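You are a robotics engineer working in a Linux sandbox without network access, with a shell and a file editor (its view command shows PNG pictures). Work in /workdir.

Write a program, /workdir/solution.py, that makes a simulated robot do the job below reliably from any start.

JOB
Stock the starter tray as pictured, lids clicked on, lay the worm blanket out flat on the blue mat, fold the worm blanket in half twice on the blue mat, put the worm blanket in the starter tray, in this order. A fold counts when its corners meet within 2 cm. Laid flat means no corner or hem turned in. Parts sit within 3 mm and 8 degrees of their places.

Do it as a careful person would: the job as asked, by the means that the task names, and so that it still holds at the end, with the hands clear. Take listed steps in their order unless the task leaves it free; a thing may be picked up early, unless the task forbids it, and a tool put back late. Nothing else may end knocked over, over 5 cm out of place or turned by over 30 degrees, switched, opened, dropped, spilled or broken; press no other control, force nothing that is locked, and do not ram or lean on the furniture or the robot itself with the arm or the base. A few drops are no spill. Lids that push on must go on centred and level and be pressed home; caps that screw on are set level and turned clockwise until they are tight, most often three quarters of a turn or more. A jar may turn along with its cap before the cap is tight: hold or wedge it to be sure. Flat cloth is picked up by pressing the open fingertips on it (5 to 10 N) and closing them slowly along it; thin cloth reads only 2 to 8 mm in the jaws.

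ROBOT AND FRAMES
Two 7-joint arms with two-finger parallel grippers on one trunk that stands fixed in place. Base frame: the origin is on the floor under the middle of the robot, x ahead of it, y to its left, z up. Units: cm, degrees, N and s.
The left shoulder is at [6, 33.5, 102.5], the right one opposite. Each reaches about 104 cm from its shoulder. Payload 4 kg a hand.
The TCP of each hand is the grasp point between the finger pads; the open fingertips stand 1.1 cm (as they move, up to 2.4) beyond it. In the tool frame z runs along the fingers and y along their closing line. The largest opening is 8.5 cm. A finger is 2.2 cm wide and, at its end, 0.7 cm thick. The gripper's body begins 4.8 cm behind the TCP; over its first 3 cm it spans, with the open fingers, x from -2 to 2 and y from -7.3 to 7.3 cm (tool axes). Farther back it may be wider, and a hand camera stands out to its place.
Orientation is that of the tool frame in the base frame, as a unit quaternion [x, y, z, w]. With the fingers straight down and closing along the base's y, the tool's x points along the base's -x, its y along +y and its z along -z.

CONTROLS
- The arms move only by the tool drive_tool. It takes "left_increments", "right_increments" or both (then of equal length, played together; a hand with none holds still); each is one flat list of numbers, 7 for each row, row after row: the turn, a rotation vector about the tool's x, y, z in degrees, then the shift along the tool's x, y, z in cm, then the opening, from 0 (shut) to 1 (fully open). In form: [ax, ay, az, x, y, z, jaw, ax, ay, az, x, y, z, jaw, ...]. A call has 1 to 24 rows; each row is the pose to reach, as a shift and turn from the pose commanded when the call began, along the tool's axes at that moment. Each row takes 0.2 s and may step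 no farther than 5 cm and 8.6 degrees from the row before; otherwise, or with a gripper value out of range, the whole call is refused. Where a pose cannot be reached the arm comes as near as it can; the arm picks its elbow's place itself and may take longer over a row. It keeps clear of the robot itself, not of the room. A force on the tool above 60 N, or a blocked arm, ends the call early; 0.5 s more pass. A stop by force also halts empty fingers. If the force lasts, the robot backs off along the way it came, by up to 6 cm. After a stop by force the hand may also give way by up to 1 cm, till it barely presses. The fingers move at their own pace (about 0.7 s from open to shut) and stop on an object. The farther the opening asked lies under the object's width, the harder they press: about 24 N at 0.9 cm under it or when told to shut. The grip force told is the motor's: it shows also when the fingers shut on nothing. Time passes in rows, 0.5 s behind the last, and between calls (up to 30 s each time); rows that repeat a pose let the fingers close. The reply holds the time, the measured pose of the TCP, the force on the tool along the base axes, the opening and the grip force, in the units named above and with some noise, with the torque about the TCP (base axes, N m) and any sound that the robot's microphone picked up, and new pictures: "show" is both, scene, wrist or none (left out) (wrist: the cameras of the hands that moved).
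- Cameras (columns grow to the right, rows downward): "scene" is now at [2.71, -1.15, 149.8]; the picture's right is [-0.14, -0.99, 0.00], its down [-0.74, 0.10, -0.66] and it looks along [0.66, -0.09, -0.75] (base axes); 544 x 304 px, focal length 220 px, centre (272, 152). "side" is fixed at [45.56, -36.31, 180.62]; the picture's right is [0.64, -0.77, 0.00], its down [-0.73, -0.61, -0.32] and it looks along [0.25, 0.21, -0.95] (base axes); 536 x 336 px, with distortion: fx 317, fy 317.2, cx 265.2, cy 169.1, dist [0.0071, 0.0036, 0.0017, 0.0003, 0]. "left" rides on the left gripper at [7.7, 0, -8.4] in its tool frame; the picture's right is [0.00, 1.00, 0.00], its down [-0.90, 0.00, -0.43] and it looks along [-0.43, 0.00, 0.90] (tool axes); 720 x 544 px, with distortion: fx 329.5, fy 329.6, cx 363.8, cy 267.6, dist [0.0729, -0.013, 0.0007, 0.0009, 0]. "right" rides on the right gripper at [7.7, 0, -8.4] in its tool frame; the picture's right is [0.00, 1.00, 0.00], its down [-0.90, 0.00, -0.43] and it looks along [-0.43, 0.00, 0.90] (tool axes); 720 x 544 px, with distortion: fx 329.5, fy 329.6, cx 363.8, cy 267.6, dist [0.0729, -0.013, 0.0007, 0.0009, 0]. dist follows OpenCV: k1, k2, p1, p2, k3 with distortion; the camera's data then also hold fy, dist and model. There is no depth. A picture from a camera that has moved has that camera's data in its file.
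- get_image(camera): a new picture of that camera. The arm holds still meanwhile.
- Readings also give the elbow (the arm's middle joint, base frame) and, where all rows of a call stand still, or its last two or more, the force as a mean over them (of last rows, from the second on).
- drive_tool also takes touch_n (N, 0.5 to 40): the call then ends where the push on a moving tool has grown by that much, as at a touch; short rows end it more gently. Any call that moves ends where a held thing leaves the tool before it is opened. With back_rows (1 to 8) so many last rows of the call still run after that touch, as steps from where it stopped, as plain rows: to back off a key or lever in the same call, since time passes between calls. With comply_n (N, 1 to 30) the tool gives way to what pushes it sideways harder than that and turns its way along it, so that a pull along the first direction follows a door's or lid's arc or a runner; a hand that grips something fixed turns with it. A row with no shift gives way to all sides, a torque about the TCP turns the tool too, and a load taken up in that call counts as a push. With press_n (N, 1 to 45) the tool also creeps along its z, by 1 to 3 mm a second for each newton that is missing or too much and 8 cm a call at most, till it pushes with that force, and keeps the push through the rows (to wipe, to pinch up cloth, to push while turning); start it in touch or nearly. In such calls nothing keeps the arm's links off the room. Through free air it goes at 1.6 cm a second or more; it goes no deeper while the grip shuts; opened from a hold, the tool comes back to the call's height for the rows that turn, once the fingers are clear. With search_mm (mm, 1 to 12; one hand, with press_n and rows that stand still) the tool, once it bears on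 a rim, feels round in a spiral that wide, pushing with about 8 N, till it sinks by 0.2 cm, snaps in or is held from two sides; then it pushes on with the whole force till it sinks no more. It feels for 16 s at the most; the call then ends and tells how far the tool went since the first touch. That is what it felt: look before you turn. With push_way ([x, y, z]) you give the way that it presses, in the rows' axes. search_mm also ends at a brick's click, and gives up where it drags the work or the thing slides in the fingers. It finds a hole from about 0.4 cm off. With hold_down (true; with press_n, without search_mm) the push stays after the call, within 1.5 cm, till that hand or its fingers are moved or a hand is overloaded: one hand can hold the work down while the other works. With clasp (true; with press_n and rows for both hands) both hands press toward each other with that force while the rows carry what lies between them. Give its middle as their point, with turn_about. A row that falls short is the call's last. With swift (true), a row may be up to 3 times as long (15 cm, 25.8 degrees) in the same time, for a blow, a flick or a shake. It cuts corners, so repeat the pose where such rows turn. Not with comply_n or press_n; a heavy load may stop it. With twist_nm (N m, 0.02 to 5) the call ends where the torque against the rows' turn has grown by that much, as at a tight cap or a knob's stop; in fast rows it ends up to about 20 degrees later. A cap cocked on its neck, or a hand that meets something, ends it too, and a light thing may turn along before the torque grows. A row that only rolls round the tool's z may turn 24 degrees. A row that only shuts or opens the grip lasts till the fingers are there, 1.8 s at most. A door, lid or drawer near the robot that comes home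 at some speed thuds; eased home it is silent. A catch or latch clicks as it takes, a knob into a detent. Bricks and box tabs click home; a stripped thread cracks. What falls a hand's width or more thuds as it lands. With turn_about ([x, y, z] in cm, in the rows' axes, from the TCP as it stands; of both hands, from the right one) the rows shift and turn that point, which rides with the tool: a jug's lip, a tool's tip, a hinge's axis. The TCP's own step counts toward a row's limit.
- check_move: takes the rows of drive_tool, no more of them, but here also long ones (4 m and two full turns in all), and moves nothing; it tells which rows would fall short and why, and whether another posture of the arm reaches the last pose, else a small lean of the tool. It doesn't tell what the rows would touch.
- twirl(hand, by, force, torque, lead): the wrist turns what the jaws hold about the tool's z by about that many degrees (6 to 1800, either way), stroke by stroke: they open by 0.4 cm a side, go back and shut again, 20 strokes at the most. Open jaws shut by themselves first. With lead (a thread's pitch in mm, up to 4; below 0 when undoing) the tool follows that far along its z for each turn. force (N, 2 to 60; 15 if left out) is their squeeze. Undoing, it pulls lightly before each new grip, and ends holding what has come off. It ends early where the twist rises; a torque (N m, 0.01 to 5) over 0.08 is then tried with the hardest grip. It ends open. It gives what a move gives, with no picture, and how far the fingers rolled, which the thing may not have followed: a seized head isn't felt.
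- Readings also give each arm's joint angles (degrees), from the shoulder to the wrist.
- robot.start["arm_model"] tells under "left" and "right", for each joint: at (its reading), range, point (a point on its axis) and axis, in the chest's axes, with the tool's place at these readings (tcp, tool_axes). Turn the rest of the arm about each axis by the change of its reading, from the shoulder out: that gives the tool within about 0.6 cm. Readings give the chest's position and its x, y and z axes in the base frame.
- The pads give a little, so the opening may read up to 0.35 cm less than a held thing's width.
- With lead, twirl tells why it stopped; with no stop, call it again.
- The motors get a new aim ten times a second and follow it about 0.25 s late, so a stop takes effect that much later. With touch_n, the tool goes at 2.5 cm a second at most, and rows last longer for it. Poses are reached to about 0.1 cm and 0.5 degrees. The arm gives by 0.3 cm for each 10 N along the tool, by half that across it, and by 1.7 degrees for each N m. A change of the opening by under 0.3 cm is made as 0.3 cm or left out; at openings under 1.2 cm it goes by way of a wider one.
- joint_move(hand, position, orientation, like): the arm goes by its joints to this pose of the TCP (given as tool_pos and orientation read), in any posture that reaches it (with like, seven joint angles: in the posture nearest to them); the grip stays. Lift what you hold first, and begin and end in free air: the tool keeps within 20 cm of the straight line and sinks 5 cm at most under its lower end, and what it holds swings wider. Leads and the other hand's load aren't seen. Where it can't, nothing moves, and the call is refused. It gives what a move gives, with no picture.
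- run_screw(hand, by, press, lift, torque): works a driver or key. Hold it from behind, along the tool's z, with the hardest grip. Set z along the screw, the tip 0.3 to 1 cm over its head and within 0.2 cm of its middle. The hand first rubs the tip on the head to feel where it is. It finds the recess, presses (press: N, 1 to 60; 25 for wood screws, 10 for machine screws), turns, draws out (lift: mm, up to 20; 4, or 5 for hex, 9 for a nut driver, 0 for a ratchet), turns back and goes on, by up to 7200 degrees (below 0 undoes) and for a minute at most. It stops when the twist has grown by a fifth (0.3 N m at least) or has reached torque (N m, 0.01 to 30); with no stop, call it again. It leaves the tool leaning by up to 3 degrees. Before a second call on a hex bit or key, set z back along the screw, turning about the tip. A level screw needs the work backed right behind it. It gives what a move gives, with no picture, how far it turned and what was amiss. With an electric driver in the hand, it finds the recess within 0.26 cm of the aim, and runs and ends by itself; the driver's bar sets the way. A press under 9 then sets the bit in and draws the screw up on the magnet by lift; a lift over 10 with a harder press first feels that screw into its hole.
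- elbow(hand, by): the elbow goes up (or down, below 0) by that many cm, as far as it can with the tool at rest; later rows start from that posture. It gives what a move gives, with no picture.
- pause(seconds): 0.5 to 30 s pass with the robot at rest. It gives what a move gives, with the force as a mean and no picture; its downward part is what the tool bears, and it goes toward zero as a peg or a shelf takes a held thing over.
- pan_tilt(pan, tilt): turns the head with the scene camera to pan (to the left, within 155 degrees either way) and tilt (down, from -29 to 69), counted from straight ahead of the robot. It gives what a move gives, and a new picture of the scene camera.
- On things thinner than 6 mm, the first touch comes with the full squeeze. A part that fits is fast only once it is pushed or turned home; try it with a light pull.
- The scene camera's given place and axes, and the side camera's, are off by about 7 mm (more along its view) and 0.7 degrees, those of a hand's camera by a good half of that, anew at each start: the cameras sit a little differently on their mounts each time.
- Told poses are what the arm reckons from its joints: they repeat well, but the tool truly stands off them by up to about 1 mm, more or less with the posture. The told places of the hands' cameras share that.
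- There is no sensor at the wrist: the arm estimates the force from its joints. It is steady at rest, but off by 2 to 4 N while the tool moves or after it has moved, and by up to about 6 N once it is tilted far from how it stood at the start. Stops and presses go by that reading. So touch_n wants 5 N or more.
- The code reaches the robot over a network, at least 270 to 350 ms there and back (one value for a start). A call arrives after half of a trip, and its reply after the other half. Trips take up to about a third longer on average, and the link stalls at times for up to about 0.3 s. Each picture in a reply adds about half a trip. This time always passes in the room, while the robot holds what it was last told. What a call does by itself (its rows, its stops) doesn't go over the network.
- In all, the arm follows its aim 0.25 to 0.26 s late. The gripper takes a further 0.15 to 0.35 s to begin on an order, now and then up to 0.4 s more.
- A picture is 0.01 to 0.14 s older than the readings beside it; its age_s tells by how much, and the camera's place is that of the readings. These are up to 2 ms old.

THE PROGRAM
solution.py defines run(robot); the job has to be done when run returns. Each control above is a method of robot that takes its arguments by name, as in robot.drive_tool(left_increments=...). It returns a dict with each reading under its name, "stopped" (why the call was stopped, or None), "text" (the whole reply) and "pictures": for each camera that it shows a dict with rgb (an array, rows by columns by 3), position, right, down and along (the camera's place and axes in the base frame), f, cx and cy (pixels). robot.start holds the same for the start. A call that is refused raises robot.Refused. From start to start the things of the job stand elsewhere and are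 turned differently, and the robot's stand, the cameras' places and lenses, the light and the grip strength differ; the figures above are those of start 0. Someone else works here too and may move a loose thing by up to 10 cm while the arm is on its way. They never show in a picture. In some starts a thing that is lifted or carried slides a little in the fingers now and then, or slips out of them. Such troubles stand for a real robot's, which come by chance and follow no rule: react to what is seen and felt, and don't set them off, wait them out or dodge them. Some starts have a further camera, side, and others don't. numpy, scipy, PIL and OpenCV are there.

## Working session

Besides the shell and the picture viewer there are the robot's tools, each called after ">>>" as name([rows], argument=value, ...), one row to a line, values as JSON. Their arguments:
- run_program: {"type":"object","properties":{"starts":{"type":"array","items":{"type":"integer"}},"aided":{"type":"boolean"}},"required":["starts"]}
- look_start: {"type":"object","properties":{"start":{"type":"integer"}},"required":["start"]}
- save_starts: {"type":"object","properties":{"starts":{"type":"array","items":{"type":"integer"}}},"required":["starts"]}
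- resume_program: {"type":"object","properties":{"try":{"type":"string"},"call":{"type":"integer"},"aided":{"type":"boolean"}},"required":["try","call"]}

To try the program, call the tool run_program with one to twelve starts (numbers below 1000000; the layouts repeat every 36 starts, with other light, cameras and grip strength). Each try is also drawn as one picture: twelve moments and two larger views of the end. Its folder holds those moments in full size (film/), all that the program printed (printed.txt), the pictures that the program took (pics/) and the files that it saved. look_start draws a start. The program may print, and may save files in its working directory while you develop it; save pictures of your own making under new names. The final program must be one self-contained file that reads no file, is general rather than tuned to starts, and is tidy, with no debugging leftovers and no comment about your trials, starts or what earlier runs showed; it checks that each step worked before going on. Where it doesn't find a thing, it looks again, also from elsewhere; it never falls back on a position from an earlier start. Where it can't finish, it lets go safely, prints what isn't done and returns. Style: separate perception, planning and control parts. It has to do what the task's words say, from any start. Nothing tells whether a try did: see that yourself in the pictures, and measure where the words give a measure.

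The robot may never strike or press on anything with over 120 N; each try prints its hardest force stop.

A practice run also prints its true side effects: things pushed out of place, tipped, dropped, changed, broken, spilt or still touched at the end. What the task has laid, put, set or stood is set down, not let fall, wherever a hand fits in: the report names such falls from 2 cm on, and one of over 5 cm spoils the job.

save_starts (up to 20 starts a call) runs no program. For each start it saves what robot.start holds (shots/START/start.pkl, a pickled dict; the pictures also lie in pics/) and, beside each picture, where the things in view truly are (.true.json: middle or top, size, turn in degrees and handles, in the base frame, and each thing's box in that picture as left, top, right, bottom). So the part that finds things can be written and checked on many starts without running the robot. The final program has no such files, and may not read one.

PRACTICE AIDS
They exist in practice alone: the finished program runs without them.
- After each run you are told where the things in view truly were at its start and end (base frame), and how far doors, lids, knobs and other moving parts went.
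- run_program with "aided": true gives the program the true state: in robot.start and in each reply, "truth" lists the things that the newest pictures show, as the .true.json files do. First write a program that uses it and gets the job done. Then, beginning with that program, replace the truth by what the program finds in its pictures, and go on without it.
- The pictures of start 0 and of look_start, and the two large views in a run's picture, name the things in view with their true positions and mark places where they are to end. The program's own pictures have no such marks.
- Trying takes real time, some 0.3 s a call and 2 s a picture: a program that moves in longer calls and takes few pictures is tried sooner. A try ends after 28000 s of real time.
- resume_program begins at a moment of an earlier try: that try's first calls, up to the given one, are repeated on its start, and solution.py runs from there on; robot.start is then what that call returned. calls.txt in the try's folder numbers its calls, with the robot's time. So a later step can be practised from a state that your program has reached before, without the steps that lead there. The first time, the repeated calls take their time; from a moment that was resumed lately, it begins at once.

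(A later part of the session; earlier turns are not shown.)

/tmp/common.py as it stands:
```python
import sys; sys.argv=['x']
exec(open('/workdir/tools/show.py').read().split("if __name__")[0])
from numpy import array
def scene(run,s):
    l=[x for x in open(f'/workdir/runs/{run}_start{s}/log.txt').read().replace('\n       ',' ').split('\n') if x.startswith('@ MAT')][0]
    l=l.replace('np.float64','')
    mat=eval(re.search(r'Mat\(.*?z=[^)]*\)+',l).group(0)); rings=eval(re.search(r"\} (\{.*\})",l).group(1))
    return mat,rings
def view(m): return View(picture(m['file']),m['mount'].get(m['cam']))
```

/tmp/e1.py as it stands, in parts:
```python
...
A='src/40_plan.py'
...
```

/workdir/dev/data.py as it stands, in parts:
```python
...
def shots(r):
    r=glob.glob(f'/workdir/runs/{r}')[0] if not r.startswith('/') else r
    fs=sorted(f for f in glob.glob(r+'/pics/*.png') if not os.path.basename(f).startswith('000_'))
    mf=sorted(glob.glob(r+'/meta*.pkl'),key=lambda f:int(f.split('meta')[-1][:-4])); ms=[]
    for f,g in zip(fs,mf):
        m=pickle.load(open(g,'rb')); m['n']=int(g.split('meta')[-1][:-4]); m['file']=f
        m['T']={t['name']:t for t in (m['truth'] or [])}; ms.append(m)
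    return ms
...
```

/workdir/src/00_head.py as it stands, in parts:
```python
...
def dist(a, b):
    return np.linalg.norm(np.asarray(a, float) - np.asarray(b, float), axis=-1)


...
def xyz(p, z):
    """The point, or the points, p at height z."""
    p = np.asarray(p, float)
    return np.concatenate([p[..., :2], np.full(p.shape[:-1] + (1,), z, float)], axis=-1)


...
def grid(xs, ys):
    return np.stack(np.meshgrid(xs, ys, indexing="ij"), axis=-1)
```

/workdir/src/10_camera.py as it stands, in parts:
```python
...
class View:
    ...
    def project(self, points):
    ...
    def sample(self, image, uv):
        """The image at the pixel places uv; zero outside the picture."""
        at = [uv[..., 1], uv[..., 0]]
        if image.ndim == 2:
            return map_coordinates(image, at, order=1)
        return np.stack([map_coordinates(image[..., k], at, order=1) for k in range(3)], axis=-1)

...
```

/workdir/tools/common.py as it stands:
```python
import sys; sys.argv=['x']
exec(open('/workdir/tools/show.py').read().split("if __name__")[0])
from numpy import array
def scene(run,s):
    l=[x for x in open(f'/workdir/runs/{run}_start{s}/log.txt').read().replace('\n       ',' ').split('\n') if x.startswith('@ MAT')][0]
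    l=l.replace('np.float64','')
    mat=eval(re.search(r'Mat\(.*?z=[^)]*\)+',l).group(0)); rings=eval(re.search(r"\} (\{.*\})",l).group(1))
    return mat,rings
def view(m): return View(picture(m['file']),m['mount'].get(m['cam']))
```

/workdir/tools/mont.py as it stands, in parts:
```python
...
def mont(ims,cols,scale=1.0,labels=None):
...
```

```bash
cd /workdir; cat src/30_cloth.py
```

```text
# ======================================================================== perception: mat and blanket

CELL = 0.1                  # of the charts, which show the table from straight above
MAT_THICK = 0.2
LONG, SHORT = 37.2, 27.2    # the blanket's hems
FLAT, HALVED, QUARTERED = (SHORT, LONG), (27.3, 18.5), (13.9, 18.5)     # its depth and width, step by step


@dataclass
class Mat:
    centre: np.ndarray
    half: np.ndarray        # half its depth and half its width
    angle: float
    z: float

    @property
    def axes(self):
        return np.array([way(self.angle), square(way(self.angle))])

    def at(self, ahead, left):
        return self.centre + np.array([ahead, left]) @ self.axes

    def local(self, p):
        """How far ahead of the middle and to the left of it p lies."""
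        return (p[..., :2] - self.centre) @ self.axes.T

    def margin(self, p):
        """How far inside the mat's border p lies."""
        return (self.half - np.abs(self.local(p))).min(axis=-1)

    def border(self):
        """Points along the straight parts of the border, and the outward ways there."""
        runs = np.linspace(-0.88, 0.88, 30)
        sides = [(s, t, s, 0) for s in (1, -1) for t in runs] + [(t, s, 0, s) for s in (1, -1) for t in runs]
        sides = np.array(sides)
        return xyz(self.centre + (sides[:, :2] * self.half) @ self.axes, self.z), xyz(sides[:, 2:] @ self.axes, 0)


def chart_places(low, high):
    return grid(np.arange(low[0], high[0], CELL), np.arange(low[1], high[1], CELL))


def patches(mask, places, thinnest=3):
    """Outlines of the patches of a chart, the largest first; thinnest is in cells."""
    mask = cv2.morphologyEx(mask.astype(np.uint8), cv2.MORPH_OPEN, np.ones((thinnest, thinnest)))
    contours = sorted(cv2.findContours(mask, cv2.RETR_EXTERNAL, cv2.CHAIN_APPROX_NONE)[0], key=cv2.contourArea)
    return [places[c[:, 0, 1], c[:, 0, 0]] for c in reversed(contours)]


def area(polygon):
    """Positive for a polygon that runs counterclockwise."""
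    return cross2(polygon, np.roll(polygon, -1, axis=0)).sum() / 2


def find_mat(view, z, region):
    places = chart_places(region[::2], region[1::2])
    blue = view.sample(view.paint("blue"), view.project(xyz(places, z))) > 0.5
    large = [patch for patch in patches(blue, places) if abs(area(patch)) > 60]
    if not large:
        return None
    centre, size, angle = cv2.minAreaRect(np.concatenate(large).astype(np.float32))
    if min(size) < SHORT or max(size) < LONG:
        return None
    size = size if abs(wrap(angle, 180)) <= 45 else size[::-1]
    return Mat(np.array(centre), np.array(size) / 2, wrap(angle, 90), z)


def seat_on_mat(mat, seated, unseated):
    """From the mat's border as a seated camera and another one see it: the exact mat, and the other's seat."""
    def unpack(x):
        for view in unseated:
            view.remount(x[:6])
        return Mat(x[6:8], x[8:10], x[10], mat.z)

    def marks_of(view, points, outward, span):
        uv = view.project(points)
        normals = unit(view.project(points + 0.1 * outward) - uv)
        pixels, strength = view.edges(uv, normals, span)
        inside, outside = (pixels + s * 3 * normals for s in (-1, 1))
        good = ((strength > 0.04) & (view.sample(view.paint("blue"), inside) > 0.5)
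                & (view.sample(view.paint("white"), outside) > 0.5) & (view.sample(view.hsv[..., 2], outside) > 0.45))
        return view, good, pixels[good], normals[good]

    def residuals(x):
        points = unpack(x).border()[0]
        return np.concatenate([((view.project(points[good]) - pixels) * normals).sum(axis=-1)
                               for view, good, pixels, normals in marks] + [2 * x[:6]])

    x = np.r_[np.zeros(6), mat.centre, mat.half, mat.angle]
    for span in (12, 4):
        marks = [marks_of(view, *unpack(x).border(), span) for view in seated + unseated]
        fit = least_squares(residuals, x, loss="soft_l1", f_scale=0.5)
        x = fit.x
    if min(good.sum() for _, good, _, _ in marks) < 25 or np.median(np.abs(fit.fun)) > 0.6:
        return None
    return unpack(x), x[:6]


def warmth(view, places, z):
    """How much redder than blue the picture is at these places; greenish things count as cold."""
    red, green, blue = np.moveaxis(view.sample(view.rgb, view.project(xyz(places, z))) + 0.01, -1, 0)
    return cv2.GaussianBlur(np.log(red / blue), (0, 0), 0.8) * (red > 0.98 * green)


class BlanketFinder:
    """Finds the blanket by its warm colour. The tray is of a like colour and is looked into apart."""

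    def __init__(self, mat, rings):
        self.mat = mat
        self.rings = rings

    def chart(self, view, places):
        """At which of the places the blanket lies; the blue mat allows a lower threshold."""
        z = self.mat.z + 0.3
        foot = tray_corners(self.rings)
        rim = xyz(foot, z + TRAY_WALL) - view.place
        hidden = ConvexHull(np.concatenate([foot, (view.place + rim * (z - view.place[2]) / rim[:, 2:])[:, :2]]))
        clear = (places @ hidden.equations[:, :2].T + hidden.equations[:, 2] > 0.5).any(axis=-1)
        return clear & (warmth(view, places, z) > np.where(self.mat.margin(places) > 0.3, 0.14, 0.3))

    def outline(self, view):
        """The outline on and about the mat, or None."""
        mat = self.mat
        places = chart_places(mat.centre - mat.half - (3, 12), mat.centre + mat.half + (3, 8))
        found = patches(self.chart(view, places), places)
        return Outline(found[0], view, mat.z + 0.3) if found and abs(area(found[0])) > 40 else None

    def packet(self, view):
        """The outline in the tray's big bay, or None."""
        middle, along, inward = tray_frame(self.rings)
        places = middle + chart_places((-9.8, 4.0), (9.8, 28.8)) @ [along, inward]
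        warm = np.clip(200 * warmth(view, places, self.mat.z + 0.8), 0, 255).astype(np.uint8)
        mask = cv2.threshold(warm, 0, 1, cv2.THRESH_OTSU)[1] > 0
        found = patches(binary_fill_holes(mask), places, 15)
        distinct = found and not mask.all() and np.median(warm[mask]) - np.median(warm[~mask]) > 45
        return Outline(found[0], view, self.mat.z + 0.8) if distinct and abs(area(found[0])) > 60 else None

    def edge(self, view, place, inward):
        """Where the edge near place really is, looking along inward; None if there is none."""
        depths = np.arange(2.5, -2.5, -0.02)
        lines = place + grid(depths, np.linspace(-1, 1, 21)) @ [inward, square(inward)]
        end = int(np.median(self.chart(view, lines).argmin(axis=0)))
        return place + depths[end] * inward if end else None

    def tip(self, view, place, inward):
        """The outermost point near place, or else the edge there; None if there is neither."""
        places = chart_places(place - 4, place + 4)
        for ring in patches(self.chart(view, places), places)[:1]:
            out = (place - ring) @ inward - 0.25 * np.abs(cross2(ring - place, inward))
            tip = ring[out > out.max() - 0.2].mean(axis=0) - 0.1 * inward
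            if dist(tip, place) < 2.2:
                return tip
        return self.edge(view, place, inward)

    def corner(self, view, place, inward, sideways):
        """Where the two edges near place really meet, looking along inward and sideways; None if they don't."""
        first, second = self.edge(view, place + 2.2 * sideways, inward), self.edge(view, place + 2 * inward, sideways)
        if first is None or second is None:
            return None
        return place + (first - place) @ inward * inward + (second - place) @ sideways * sideways

    def breadth(self, view, place, inward):
        """From end to end along the edge at place, a little inside it."""
        runs = np.arange(5, 17, CELL)
        lines = [place + grid(np.arange(2.5, 4, CELL), side * runs) @ [inward, square(inward)] for side in (1, -1)]
        return sum(runs[np.argmin(self.chart(view, line).mean(axis=0) > 0.5)] for line in lines)


@dataclass
class Corner:
    place: np.ndarray
    inward: np.ndarray      # halfway between its two edges
    flaw: float             # 0 for a sharp right angle with straight edges
    index: int              # along the outline


class Outline:
    """The blanket from above, as a view shows it at height z: points running counterclockwise, one CELL apart."""

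    def __init__(self, contour, view, z):
        self.view, self.z = view, z
        ring = cv2.approxPolyDP(contour.astype(np.float32), 0.9 * CELL, True)[:, 0].astype(float)
        ring = ring if area(ring) > 0 else ring[::-1]
        ring = np.concatenate([ring, ring[:1]])
        run = np.r_[0, np.cumsum(dist(ring[1:], ring[:-1]))]
        steps = np.arange(0, run[-1], CELL)
        self.points = np.stack([np.interp(steps, run, ring[:, k]) for k in (0, 1)], axis=-1)
        self.centre = self.points.mean(axis=0)
        self.cover = area(self.points) / (LONG * SHORT)
        self._origin = self.points.min(axis=0) - 1
        cells = np.round((self.points - self._origin) / CELL).astype(np.int32)
        filled = cv2.fillPoly(np.zeros(cells.max(axis=0) + 10, np.uint8), [cells[:, ::-1].copy()], 1)
        self._depths = CELL * (distance_transform_edt(filled) - distance_transform_edt(1 - filled) - 0.5)

    def stretch(self, start, stop):
        """The points from one index to another, counterclockwise."""
        count = len(self.points)
        return self.points[np.arange(start, start + (stop - start) % count + 1) % count]

    def corner(self, index):
        place = self.points[index]
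        edges, feet, wobble = [], [], 0
        for part in (self.stretch(index + 8, index + 55), self.stretch(index - 55, index - 8)):
            foot = part.mean(axis=0)
            edge = np.linalg.svd(part - foot, full_matrices=False)[2][0]
            edges.append(edge * np.sign(edge @ (foot - place)))
            feet.append(foot)
            wobble = max(wobble, np.abs(cross2(part - foot, edge)).max())
        inward = unit(square(edges[0]) - square(edges[1]) + edges[0] + edges[1])
        blunt = max(cross2(edges[0], place - feet[0]), 0) + max(cross2(place - feet[1], edges[1]), 0)
        angle = (heading(edges[1]) - heading(edges[0])) % 360
        return Corner(place, inward, abs(angle - 90) / 15 + wobble / 0.25 + blunt / 0.3, index)

    def corners(self):
        """All that sticks out at less than 130 degrees, in order along the outline."""
        back, on = (np.roll(self.points, k, axis=0) - self.points for k in (25, -25))
        angles = np.degrees(np.arctan2(cross2(on, back), (on * back).sum(axis=-1))) % 360
        kept = []
        for index in np.argsort(angles):
            if angles[index] < 130 and all(dist(self.points[index], self.points[k]) > 3 for k in kept):
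                kept.append(index)
        return [self.corner(index) for index in sorted(kept)]

    def outermost(self, angle):
        return self.corner((self.points @ way(angle)).argmax())

    def ends(self):
        """The two points that lie farthest apart, the left one first."""
        hull = ConvexHull(self.points).vertices
        pair = max(combinations(hull, 2), key=lambda pair: dist(*self.points[list(pair)]))
        ends = [replace(self.corner(index), inward=unit(self.centre - self.points[index])) for index in pair]
        return sorted(ends, key=lambda end: -end.place[1])

    def depth(self, places):
        """How far inside the outline the places lie."""
        cells = ((places - self._origin) / CELL).reshape(-1, 2)
        return map_coordinates(self._depths, cells.T, order=1, mode="nearest").reshape(np.shape(places)[:-1])

    def inside(self):
        """Places well inside the outline."""
        places = chart_places(self.points.min(axis=0), self.points.max(axis=0))[::15, ::15].reshape(-1, 2)
        return places[self.depth(places) > 1.5]

    def shade(self, places):
        return self.view.sample(self.view.grey, self.view.project(xyz(places, self.z)))

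    def shade_lines(self, band, border):
        """For each line along a band of places: how much darker it is than either neighbour, on the blanket."""
        shade, inside = self.shade(band), self.depth(band[:, 3:-3]) > border
        return np.array([((beside - shade[:, 3:-3]) * inside).mean(axis=0) for beside in (shade[:, :-6], shade[:, 6:])])

    def shadowed(self, place):
        """Whether something that is turned over casts a shadow on the blanket near place."""
        places = chart_places(place - 1.8, place + 1.8)
        shade = self.shade(places)[self.depth(places) > 0.2]
        return np.percentile(shade, 1) < np.median(shade) - 0.2

    def setback(self, corner, along, inward):
        """How far inside a corner the upper layer's hem passes, by the shadow that it casts along a side."""
        depths = np.arange(-1, 4.5, 0.08)
        band = grid(np.arange(1, 9, CELL), depths)
        bands = [corner + band @ [along + slope * inward, inward] for slope in np.arange(-0.16, 0.17, 0.02)]
        inner = np.array([self.shade_lines(band, 0.6).mean(axis=0) for band in bands])
        outer = np.array([self.shade_lines(band, 0.22).min(axis=0) for band in bands])
        darkness, grain = np.maximum(inner, outer).max(axis=0), np.median(np.abs(inner[:, len(depths) // 2:]))
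        return max(depths[3 + darkness.argmax()] + 0.25, 0) if darkness.max() > 0.008 + 3 * grain else 0.0

    def seam(self, peak, toward):
        """How sharp a line runs over the blanket, some way from a corner and about toward another."""
        band = grid(np.arange(9, 18, CELL), np.arange(-2.2, 2.2, 0.08))
        return max(np.abs(self.shade_lines(peak + band @ [along, square(along)], 0.65).mean(axis=0)).max()
                   for along in way(heading(toward - peak) + np.arange(-20, 20.1, 1.0)).T)

    def long_chords(self):
        return [(a, b) for a, b in permutations(self.corners(), 2) if LONG - 8 < dist(a.place, b.place) < LONG + 2]

    def outer_hems(self):
        """Long hems along the outline, as (corner, corner, doubt)."""
        return [(a, b, self.bulge(a, b)) for a, b in self.long_chords() if self.bulge(a, b) < 4.5]

    def has_whole_hem(self):
        return any(dist(a.place, b.place) + bulge > LONG - 1.9 and max(a.flaw, b.flaw) < 5
                   for a, b, bulge in self.outer_hems())

    def upper_hems(self):
        """Of the blanket doubled along its diagonal: long hems that run over it, in the same form."""
        seams = [(a, b, self.seam(a.place, b.place)) for a, b in self.long_chords() if a.place[0] > b.place[0] + 7]
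        return [(a, b, 0.3 / seam) for a, b, seam in seams if seam > 0.012]

    def bulge(self, a, b):
        """How far the outline strays from the straight line between two corners."""
        return np.abs(cross2(self.stretch(a.index, b.index) - a.place, unit(b.place - a.place))).max()


def stray(off):
    """The cost of points that lie by off outside a line; dents count little."""
    return np.where(off > 0, np.minimum(off, 1.5), np.minimum(-off, 0.35)).sum(axis=-1)


def straight_part(points, facing):
    """The line along which most of a side runs, as (outward way, its reach that way)."""
    ways = way(facing + np.arange(-15, 15.1, 0.25)).T
    reaches = ways @ points[::3].T
    lines = np.percentile(reaches, np.arange(35, 100, 5), axis=1)
    cost = stray(reaches - lines[..., None])
    best = np.unravel_index(cost.argmin(), cost.shape)
    return ways[best[1]], lines[best]


def meeting_points(lines):
    return np.array([np.linalg.solve(*map(np.array, zip(lines[k - 1], lines[k]))) for k in range(4)])


class Sheet:
    """An outline taken as a rectangle that lies about square to the robot.

    Corners count counterclockwise from the far left one, and so do the sides that begin at them.
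    """

    def __init__(self, outline):
        self.outline = outline
        self.angle = wrap(cv2.minAreaRect(outline.points.astype(np.float32))[2], 90)
        self.corners = [replace(outline.outermost(angle), inward=-way(angle))
                        for angle in self.angle + np.arange(45, 360, 90)]
        self.places = np.array([corner.place for corner in self.corners])
        self.sides = [outline.stretch(self.corners[k].index, self.corners[(k + 1) % 4].index) for k in range(4)]
        self.lines = [straight_part(side, self.angle + 90 * k + 90) for k, side in enumerate(self.sides)]
        self.outward = np.array([outward for outward, _ in self.lines])
        self.frame = meeting_points(self.lines)
        self.left, self.near, self.right, self.far = (self.frame + np.roll(self.frame, -1, axis=0)) / 2

    def lengths(self):
        return dist(self.frame, np.roll(self.frame, -1, axis=0))

    def unevenness(self, k):
        """How the shade varies inward from a side; a plain hem is even, a rolled one is not."""
        side = self.sides[k][len(self.sides[k]) // 8:][:len(self.sides[k]) * 3 // 4 + 1]
        return self.outline.shade(side[:, None] - np.arange(0.4, 4, CELL)[:, None] * self.outward[k]).mean(axis=0).std()

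    def whole_lines(self):
        """The sides of the whole flat blanket, set where they share most with the plain hems."""
        trust = 1 / (0.005 + np.array([self.unevenness(k) for k in range(4)]))

        def pair(k, outward):
            span = FLAT[1 - k]
            reaches = self.outline.centre @ outward + span / 2 + np.arange(-6, 6, CELL)[:, None]
            cost = np.average([stray(self.sides[k][::3] @ outward - reaches),
                               stray(reaches - span - self.sides[k + 2][::3] @ outward)], 0, trust[k::2])
            reach = reaches[cost.argmin(), 0]
            return cost.min(), (outward, reach), (-outward, span - reach)

        fits = [[pair(k, way(angle + 90 * k + 90)) for k in (0, 1)] for angle in self.angle + np.arange(-12, 12.1, 0.5)]
        across, ahead = min(fits, key=lambda fit: fit[0][0] + fit[1][0])
        return [across[1], ahead[1], across[2], ahead[2]]

    def notch(self, lines):
        """Where the outline falls short of these sides the most: (place on it, way from the sides to there)."""
        points, notches = self.outline.points, []
        for corner, side, (outward, reach) in zip(meeting_points(lines), self.sides, lines):
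            place = points[dist(points, corner).argmin()]
            notches.append((place, (place - corner) * (self.outline.depth(corner) < 0)))
            depths = np.maximum(reach - side @ outward, 1e-3)
            middle = int(np.average(np.arange(len(side)), weights=depths ** 4))
            notches.append((side[middle], -1.25 * depths[middle] * outward))
        return max(notches, key=lambda notch: np.linalg.norm(notch[1]))

    def slack(self, size):
        """By how much the frame differs from a rectangle of that depth and width."""
        return max(*np.abs(self.lengths() - np.tile(size, 2)), np.ptp(dist(self.frame[:2], self.frame[2:])) / 2)

    def splay(self):
        """Of the blanket folded twice: about how far its corners are apart. Layers out of line add to its size."""
        return np.hypot(*np.maximum(self.lengths()[::3] - (13.2, 18.4), 0) * (2, 1.5))

    def misfit(self, size):
        """By how much the outline differs from a rectangle of that depth and width."""
        return max(self.slack(size), *(np.abs((side - corner) @ outward).max()
                                       for side, corner, outward in zip(self.sides, self.frame, self.outward)))
```

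```bash
cd /workdir; cat > tools/packv.py <<'E'
import sys; A=sys.argv[1:]
exec(open('/workdir/tools/common.py').read())
ims=[];lab=[]
for run in A[0].split(','):
  import glob
  for d in sorted(glob.glob(f'runs/{run}_start*')):
    s=d.split('start')[1]
    try: mat,rings=scene(run,s)
    except Exception: continue
    seen=0; prev=None
    for m in shots(f'{run}_start{s}'):
        if not re.search(A[1],m['who']): continue
        b=m['T'].get('worm blanket')
        if not b: continue
        c=np.array(b['own_corners'])
        sp=max(dist(p[:2],q[:2]) for p in c for q in c)
        if sp>5 or (prev is not None and m['n']-prev<12): continue
        prev=m['n']; v=view(m); cen=c.mean(0)
        P=grid(np.arange(cen[0]+3,cen[0]-8,-0.04),np.arange(cen[1]+3,cen[1]-10,-0.04))
        im=v.sample(v.rgb,v.project(xyz(P,75.0))); im=np.clip(im*220/np.percentile(im,97),0,255).astype(np.uint8)[:,:,::-1].copy()
        for k in np.argsort(c[:,2]):
            ray=c[k]-v.place; q=v.place+ray*(75-v.place[2])/ray[2]
            u=(int((cen[1]+3-q[1])/0.04),int((cen[0]+3-q[0])/0.04)); cv2.circle(im,u,2,(0,0,255) if c[k,2]==c[:,2].max() else (0,255,0),-1)
        ims.append(im); lab.append(f"{s}#{m['n']} {sp:.1f}")
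cv2.imwrite('v/a.png',mont(ims,int(A[2]),1.0,lab))
E
python tools/packv.py 030,031,035 'survey_bay<pack' 5
```

```text
Traceback (most recent call last):
  File "/workdir/tools/packv.py", line 25, in <module>
    cv2.imwrite('v/a.png',mont(ims,int(A[2]),1.0,lab))
                          ~~~~^^^^^^^^^^^^^^^^^^^^^^^
  File "/workdir/tools/mont.py", line 5, in mont
    h=max(i.shape[0] for i in ims); w=max(i.shape[1] for i in ims)
ValueError: max() iterable argument is empty
```

View /workdir/v/a.png

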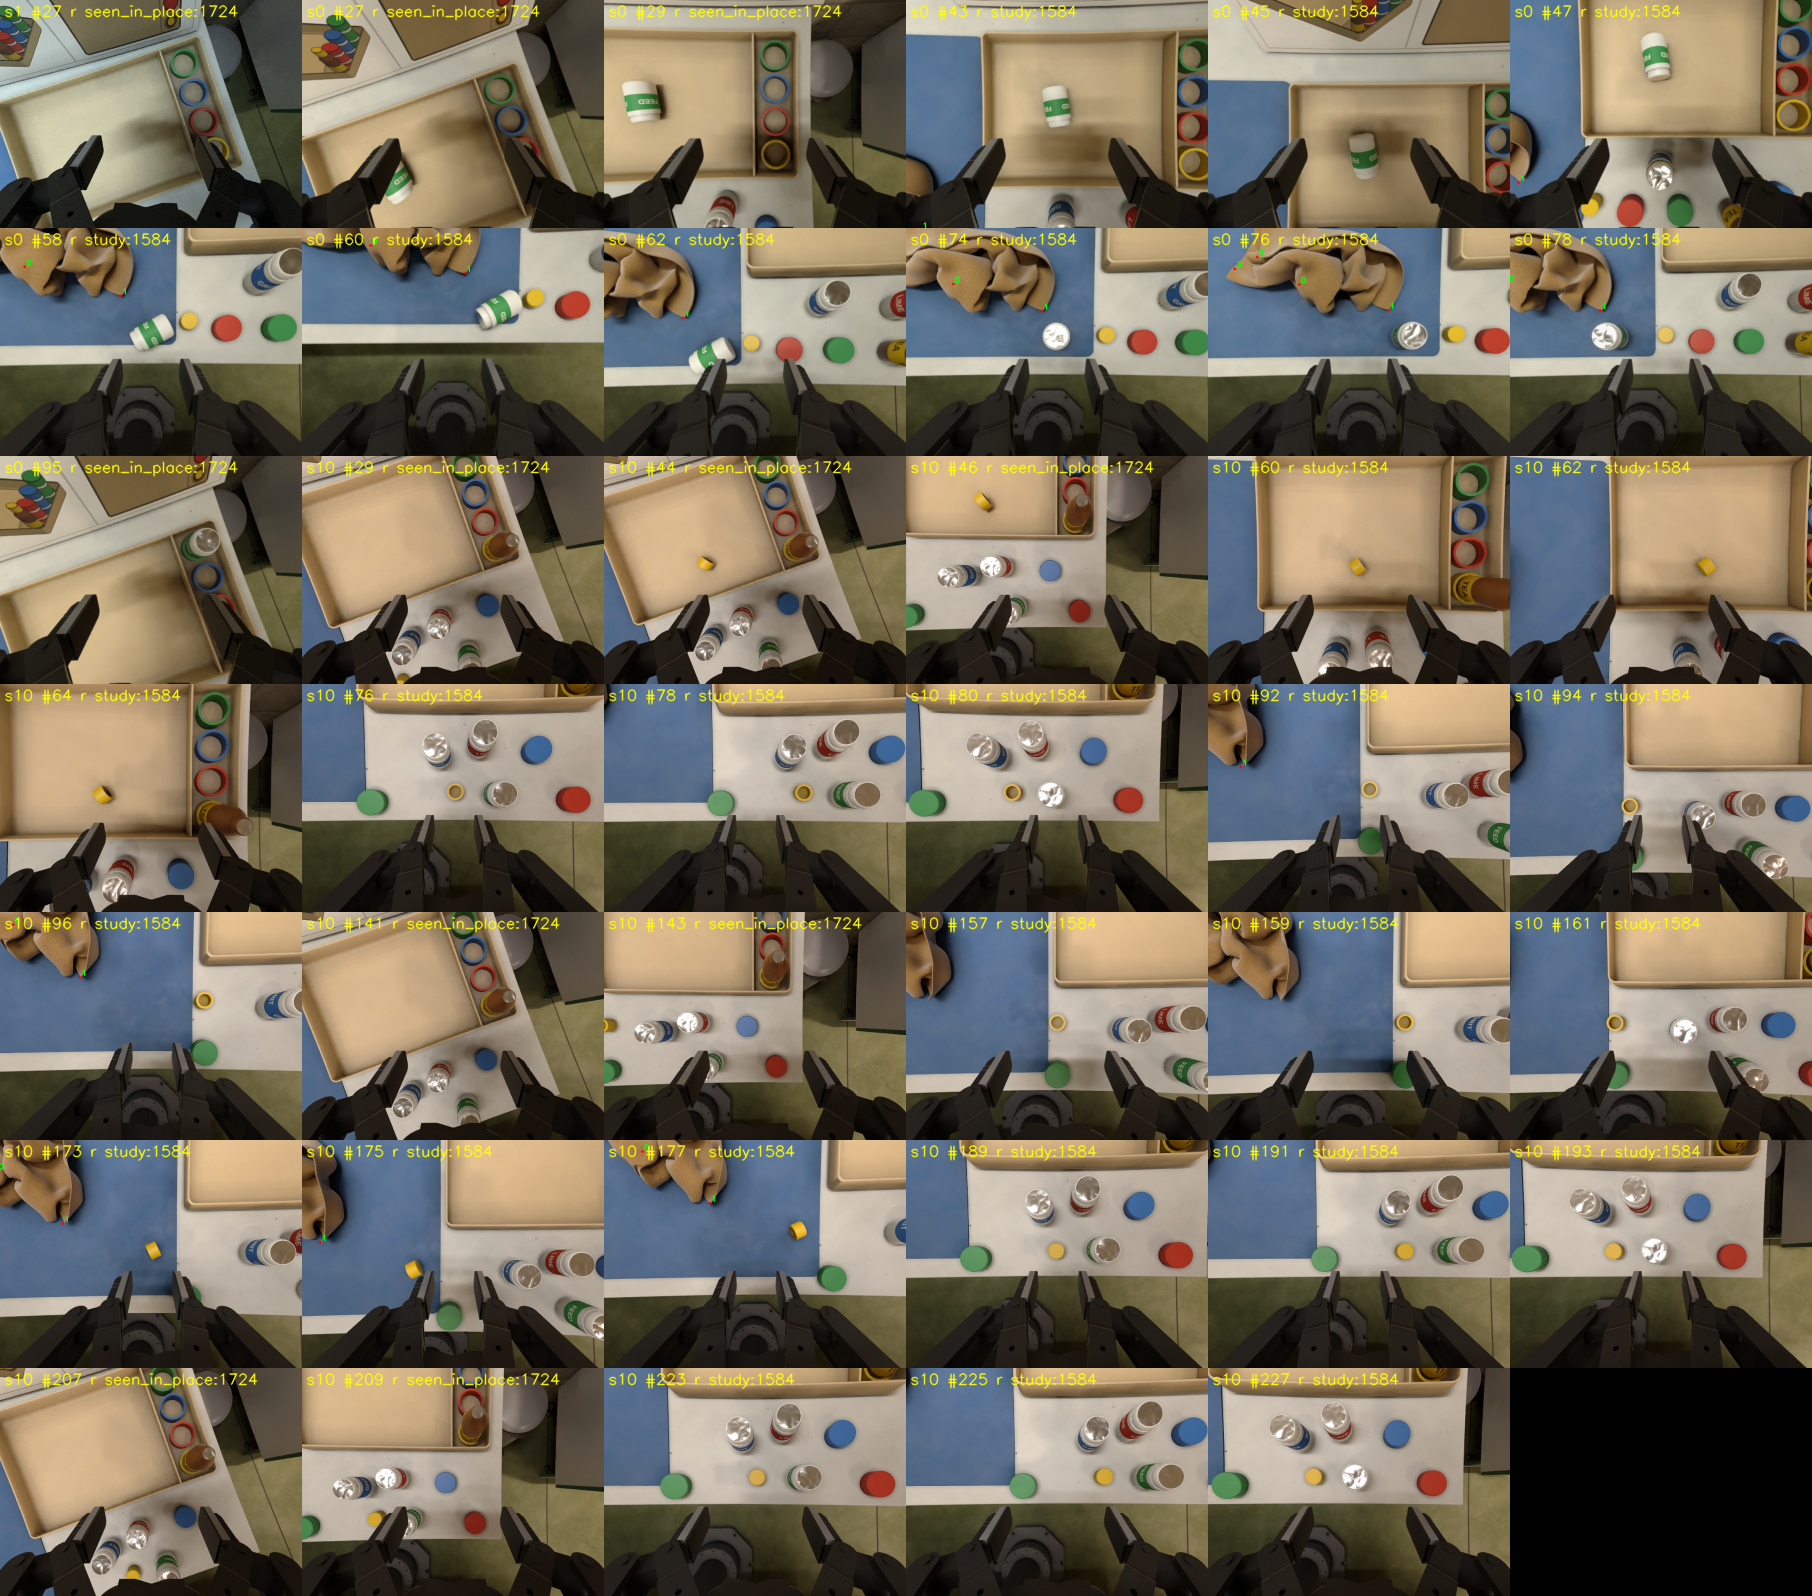

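```bash
cd /workdir; grep -h "PIC" runs/035_start86/log.txt | awk '{print $3}' | sed 's/:[0-9]*//' | sort | uniq -c | sort -rn | head -12; python tools/packv.py 030,031,035 'survey_bay' 6 && echo ok
```

```text
     23 survey<lay_flat<work
     11 show_tail<take_tail<take_diagonal
      7 aim<take<take_tail
      5 find_tray<run
      4 find_mat<work<run
      4 find_mat<work<main
      4 aim<take<spread
      2 fold_again<work<run
      2 aim<take<pack
      2 aim<take<fold_across
      1 take_both_hems<fold_again<work
      1 survey_bay<pinch_in_tray<lay_flat
ok
```

View /workdir/v/a.png

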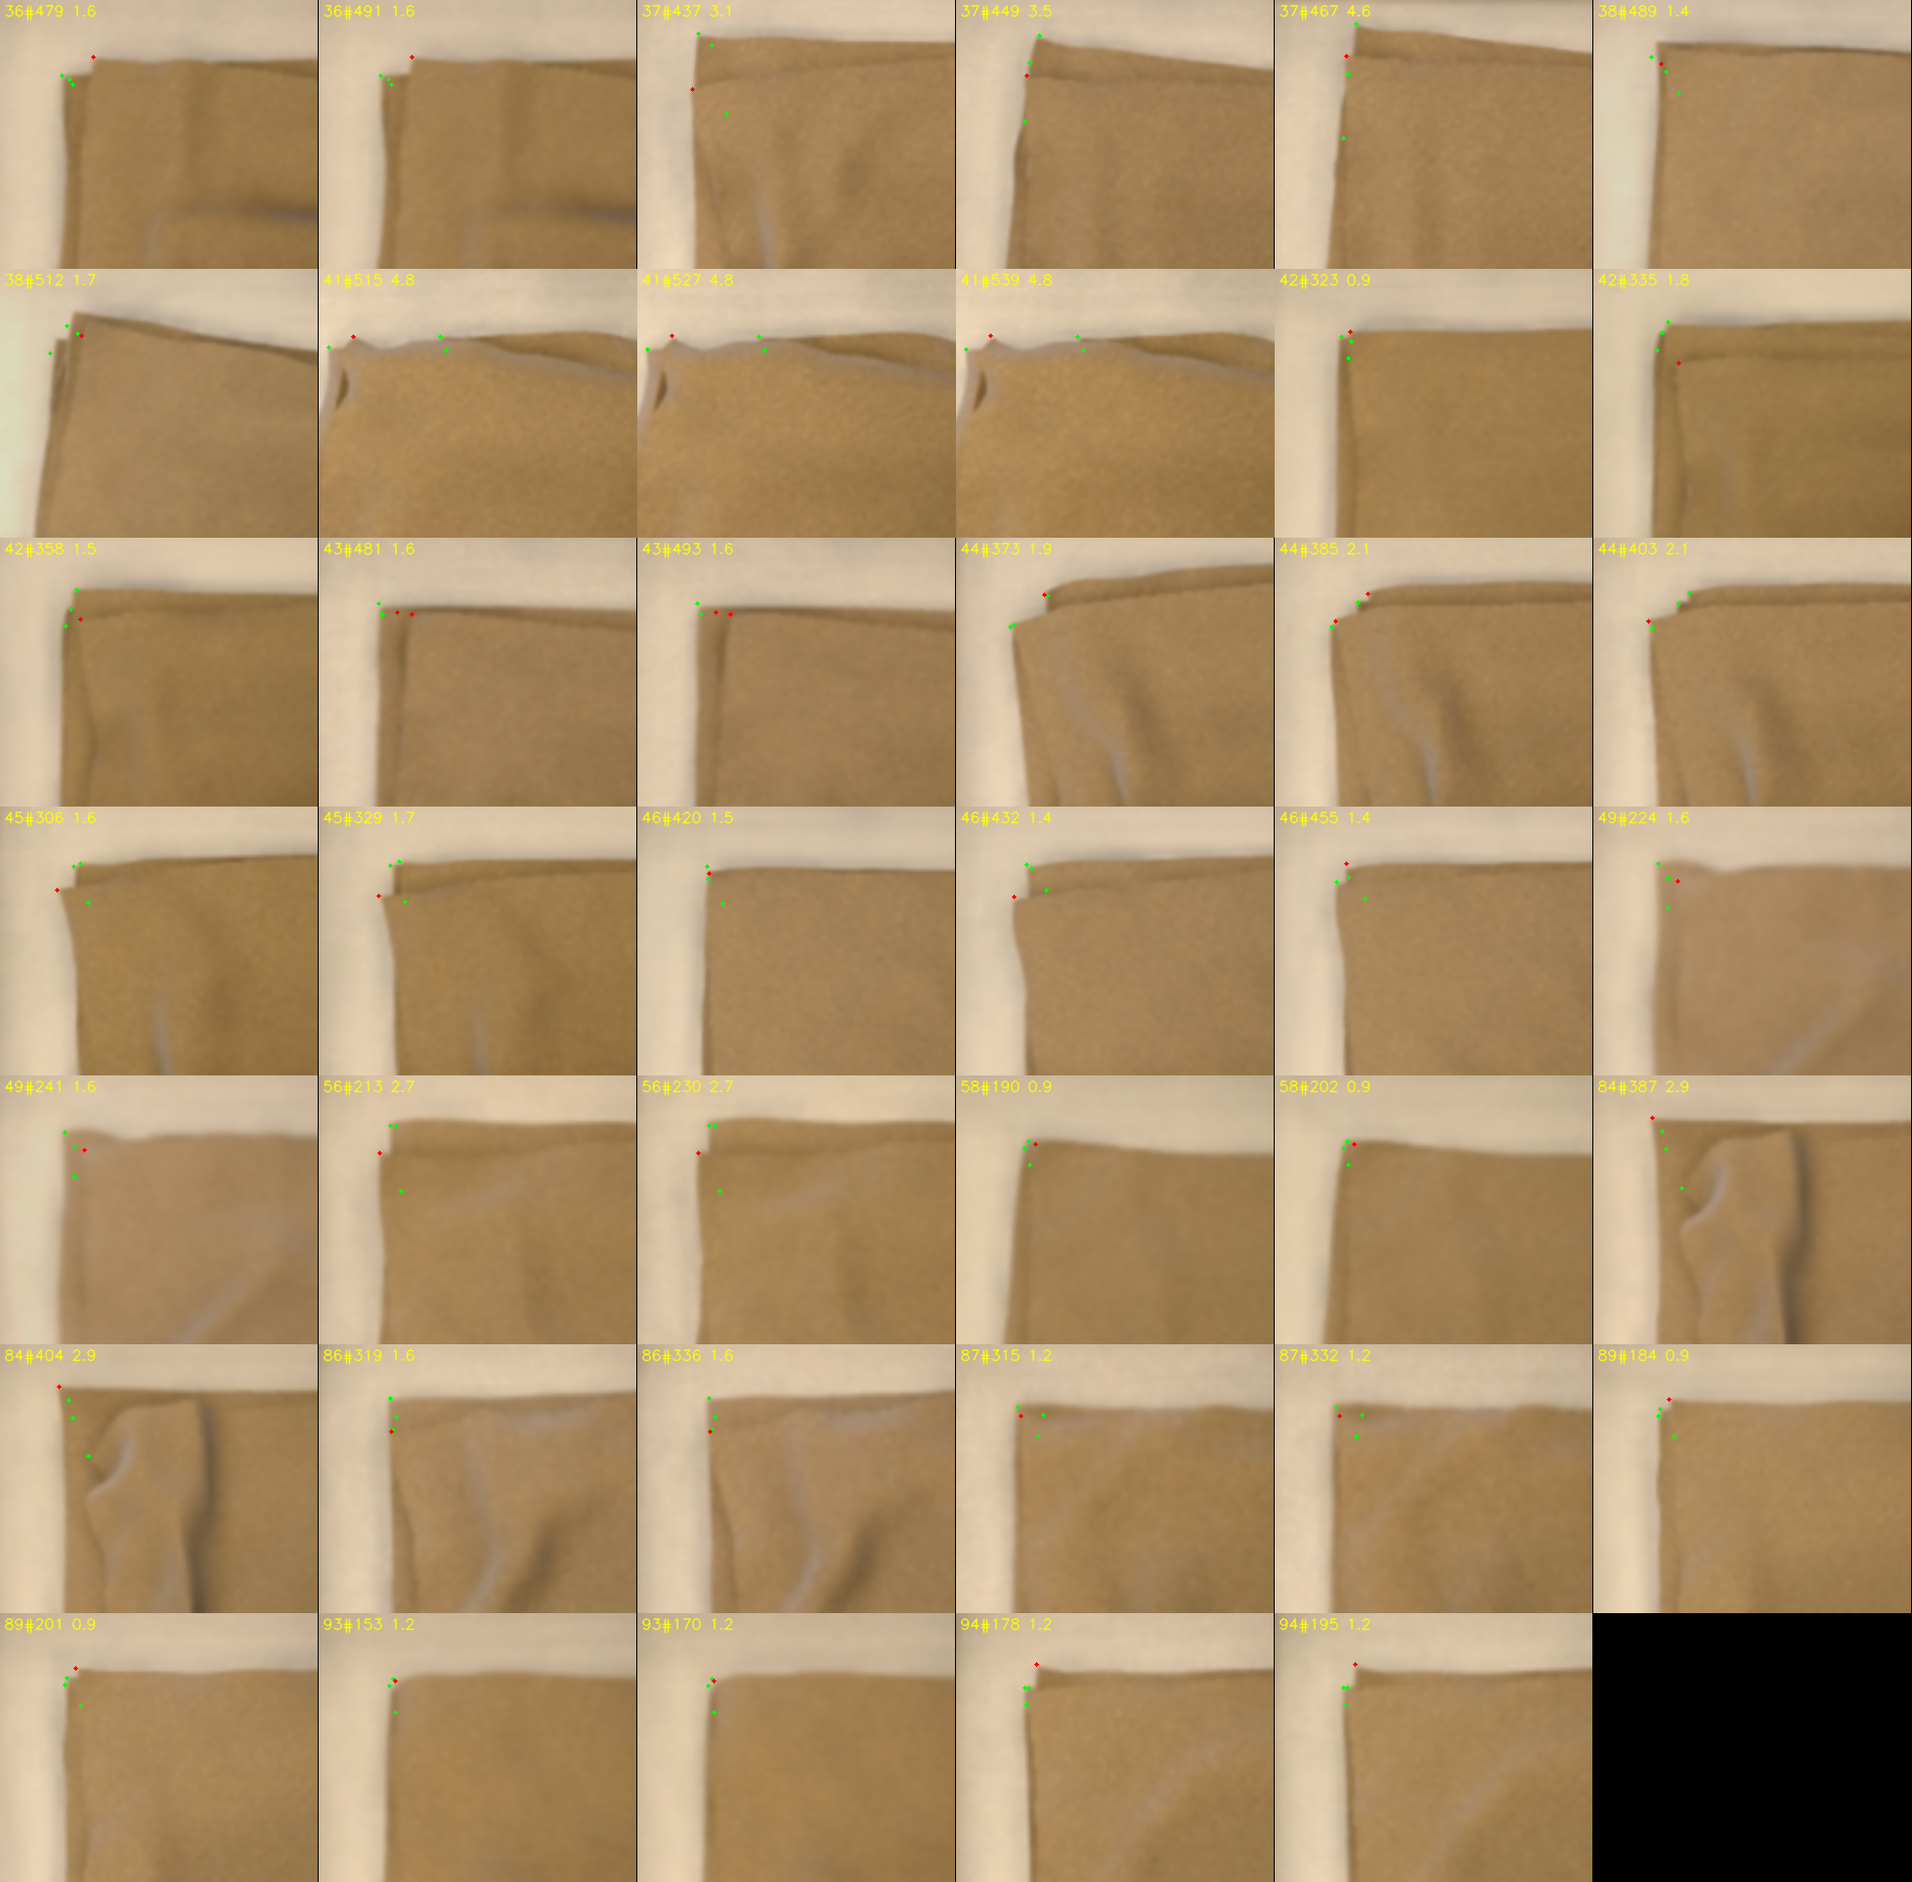

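```bash
cd /workdir; f(){ sed -E 's/ \| B \[\[.*//; s/t([0-9]+)\/[0-9]+/t\1/; s/<work.*run//' | cut -c1-200; }; for s in 84 92 87; do echo == $s; grep -n -m1 -A60 "@ FOLD_AGAIN" runs/035_start$s/log.txt | awk '{print} /trouble/{exit}' | grep -vE "TRUE|SEEN|PIC|@ edge" | sed -E 's/^[0-9]+[-:]//' | f | tail -n 9; done
```

```text
== 84
147 t377 touch_down:1886<bare_lower_hem<take_both_hems {'touch_n': 10} l[68.98 14.74 77.22] F[-3 -2  1] w3.84 g0   
148 t379 touch_down:1888<bare_lower_hem<take_both_hems {'press_n': 7} l[69.02 14.73 76.75] F[-4  0  6] w3.84 g1   
149 t381 bare_lower_hem:2182<take_both_hems<fold_again {'press_n': 5} l[69.15 12.78 76.77] F[-2  4  6] w3.89 g0   
151 t384 bare_lower_hem:2187<take_both_hems<fold_again {'press_n': 5} l[69.13 11.3  76.78] F[-2  4  4] w3.84 g0   
152 t387 take_both_hems:2194<fold_again<work {'press_n': 9} l[69.22 12.41 76.73] F[-2  1  9] w3.84 g0   
@ close [69. 15.]
153 t392 close_on:1894<take_both_hems<fold_again {'press_n': 9} l[69.13 12.39 76.87] F[-3  0  9] w0.0 g20   
154 t393 close_on:1895<take_both_hems<fold_again  l[68.91 12.34 77.19] F[-2  0  0] w0.0 g21 STOP stopped in row 3 (left hand): the held thing left the tool  
trouble: stopped in row 3 (left hand): the held thing left the tool
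== 92
@ aim l edge [69.4 14.7] in -91 d-0.55 yaw -91 op3.8 f9
149 t407 aim:1869<bare_lower_hem<take_both_hems  l[69.34 13.89 80.55] F[0 0 1] w3.8 g0   
151 t409 touch_down:1886<bare_lower_hem<take_both_hems {'touch_n': 10} l[69.35 14.16 77.24] F[1 2 2] w3.8 g0   
152 t412 touch_down:1888<bare_lower_hem<take_both_hems {'press_n': 7} l[69.38 14.15 76.92] F[-2  2  7] w3.83 g0   
153 t414 bare_lower_hem:2182<take_both_hems<fold_again {'press_n': 5} l[69.38 12.57 76.87] F[0 3 5] w3.8 g0   
155 t417 take_both_hems:2194<fold_again<work {'press_n': 9} l[69.49 13.63 76.93] F[-4  2  7] w3.89 g1   
@ close [69.4 14.9]
156 t419 close_on:1894<take_both_hems<fold_again {'press_n': 9} l[69.56 13.65 77.04] F[-2  3 -1] w2.64 g0 STOP stopped in row 4 (left hand): the held thing left the tool  
trouble: stopped in row 4 (left hand): the held thing left the tool
== 87
@ close [69.6 -3.9]
152 t408 close_on:1894<take<fold_again {'press_n': 9} r[69.89 -2.71 77.02] F[-1  0 10] w0.65 g13   
153 t410 close_on:1895<take<fold_again  r[69.69 -2.79 77.25] F[ 2 -2  3] w0.15 g37   
   SHORT right 0.7 [0.5, 69.9, -35.6, 54.5, 6.8, 52.5, 73.6]
@ unpinch l[69.6 13.3 75.7] w0.27 r[69.7 -2.6 74.6] w0.15
154 t412 unpinch:1920<close_on<take {'press_n': 8} r[69.71 -2.8  77.12] F[ 0 -2  7] w0.15 g37   
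155 t415 unpinch:1921<close_on<take {'press_n': 7} r[69.64 -2.76 76.74] F[ 1 -1  6] w4.64 g0   
156 t417 unpinch:1922<close_on<take  r[69.62 -2.75 87.45] F[-1  0  1] w4.6 g0   
trouble: the fingers did not catch the blanket as they should
```

```bash
cd /workdir; sed -n '/^class Arms/,$p' src/50_control.py
```

```text
class Arms:
    """Straight-line moves and pictures. A pose is (TCP, tool axes, opening in cm); None keeps a value."""

    def __init__(self, robot):
        self.robot = robot
        self.state = robot.start
        self.jaw = {hand: min(FULL_OPEN, self.width(hand)) for hand in HANDS}
        self.mount = {hand: np.zeros(6) for hand in HANDS}
        self.cast = {}
        self.snaps = 0

    @property
    def time(self):
        return self.state["t"]

    def tcp(self, hand):
        return np.array(self.state[hand + "_tool_pos"], float)

    def axes(self, hand):
        return Rotation.from_quat(self.state[hand + "_orientation"]).as_matrix()

    def toe(self, hand):
        return self.tcp(hand) + self.axes(hand) @ TOE

    def yaw(self, hand):
        return heading(self.axes(hand)[:, 1]) + 90

    def width(self, hand):
        return self.state[hand + "_gripper_width"]

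    def look(self, hand, close=False):
        """A close look may show nothing white, so it takes the colour cast of the camera's first picture."""
        picture = self.robot.get_image(camera=hand)["pictures"][hand]
        view = View(picture, self.mount[hand], self.cast.get(hand) if close else None)
        self.cast.setdefault(hand, view.cast)
        return view

    def unwind(self, hand):
        """Go to the resting pose by the joints, into the posture that all other moves start from."""
        orientation = Rotation.from_matrix(hand_axes(0, 15)).as_quat()
        self.state = self.robot.joint_move(hand=hand, position=list(REST[hand]), orientation=orientation.tolist(),
                                           like=REST_JOINTS)

    def rest(self, *hands):
        away = [hand for hand in hands if dist(self.tcp(hand), REST[hand]) > 0.5 or self.jaw[hand] < FULL_OPEN]
        if away:
            self.move({hand: [(REST[hand], hand_axes(0, 15), FULL_OPEN)] for hand in away})

    def go(self, hand, tcp=None, axes=None, jaw=None, **options):
        return self.move({hand: [(tcp, axes, jaw)]}, **options)

    def move(self, paths, step=4.5, least_rows=1, hold=0, **options):
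        """Take each hand through its poses, all in step. Returns why a guarded move stopped, or None."""
        rows = [self._poses(paths)]
        for goals in zip(*paths.values()):
            goals = {hand: [old if new is None else new for old, new in zip(rows[-1][hand], goal)]
                     for hand, goal in zip(paths, goals)}
            rows += rows_between(rows[-1], goals, step, least_rows)
        rows = rows[1:] + rows[-1:] * hold
        while rows:
            rows = rows_between(self._poses(paths), rows[0], 4.9, 1, 8.4) + rows[1:]
            stopped = self._drive(rows[:MOST_ROWS], options)
            if stopped:
                return stopped
            rows = rows[MOST_ROWS:]
        return None

    def can_move(self, paths):
        """Whether the hands would reach all these poses."""
        rows = [dict(zip(paths, poses)) for poses in zip(*paths.values())]
        try:
            return "fall short" not in self.robot.check_move(**self._increments(rows))["text"]
        except self.robot.Refused:
            return False

    def grip(self, hands, jaw, **options):
        return self.move({hand: [(None, None, jaw)] for hand in hands}, **options)

    def shift(self, shifts, jaw=None, **options):
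        return self.move({hand: [(self.tcp(hand) + shift, None, jaw)] for hand, shift in shifts.items()}, **options)

    def rise(self, hands, by, **options):
        return self.shift({hand: by * UP for hand in hands}, **options)

    def slide(self, shifts, force, jaw=None, **options):
        """Push straight down with that force, whatever the lean of the hands, while they shift over the surface."""
        down = unit(sum(self.axes(hand).T @ -UP for hand in shifts))
        return self.shift({hand: xyz(shift, 0) for hand, shift in shifts.items()}, jaw,
                          press_n=force, push_way=down.tolist(), **options)

    def press_down(self, hands, force, rows, **options):
        return self.slide({hand: (0, 0) for hand in hands}, force, least_rows=rows, **options)

    def _poses(self, hands):
        return {hand: (self.tcp(hand), self.axes(hand), self.jaw[hand]) for hand in hands}

    def _increments(self, rows):
        return {hand + "_increments": [
            float(v) for p, axes, jaw in (row[hand] for row in rows)
            for v in (*Rotation.from_matrix(self.axes(hand).T @ axes).as_rotvec(degrees=True),
                      *(self.axes(hand).T @ (p - self.tcp(hand))), np.clip(jaw / FULL_OPEN, 0, 1))]
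            for hand in rows[0]}

    def _drive(self, rows, options):
        try:
            self.state = self.robot.drive_tool(**self._increments(rows), **options)
        except self.robot.Refused as refusal:
            raise Trouble(f"a move was refused: {refusal}") from refusal
        self.jaw.update({hand: pose[2] for hand, pose in rows[-1].items()})
        self.snaps += "heard: snap" in self.state["text"]
        stopped = self.state["stopped"]
        if stopped and any(word in stopped for word in ("left the tool", "passed its limit", "blocked")):
            raise Trouble(stopped.split(";")[0])
        return stopped
```

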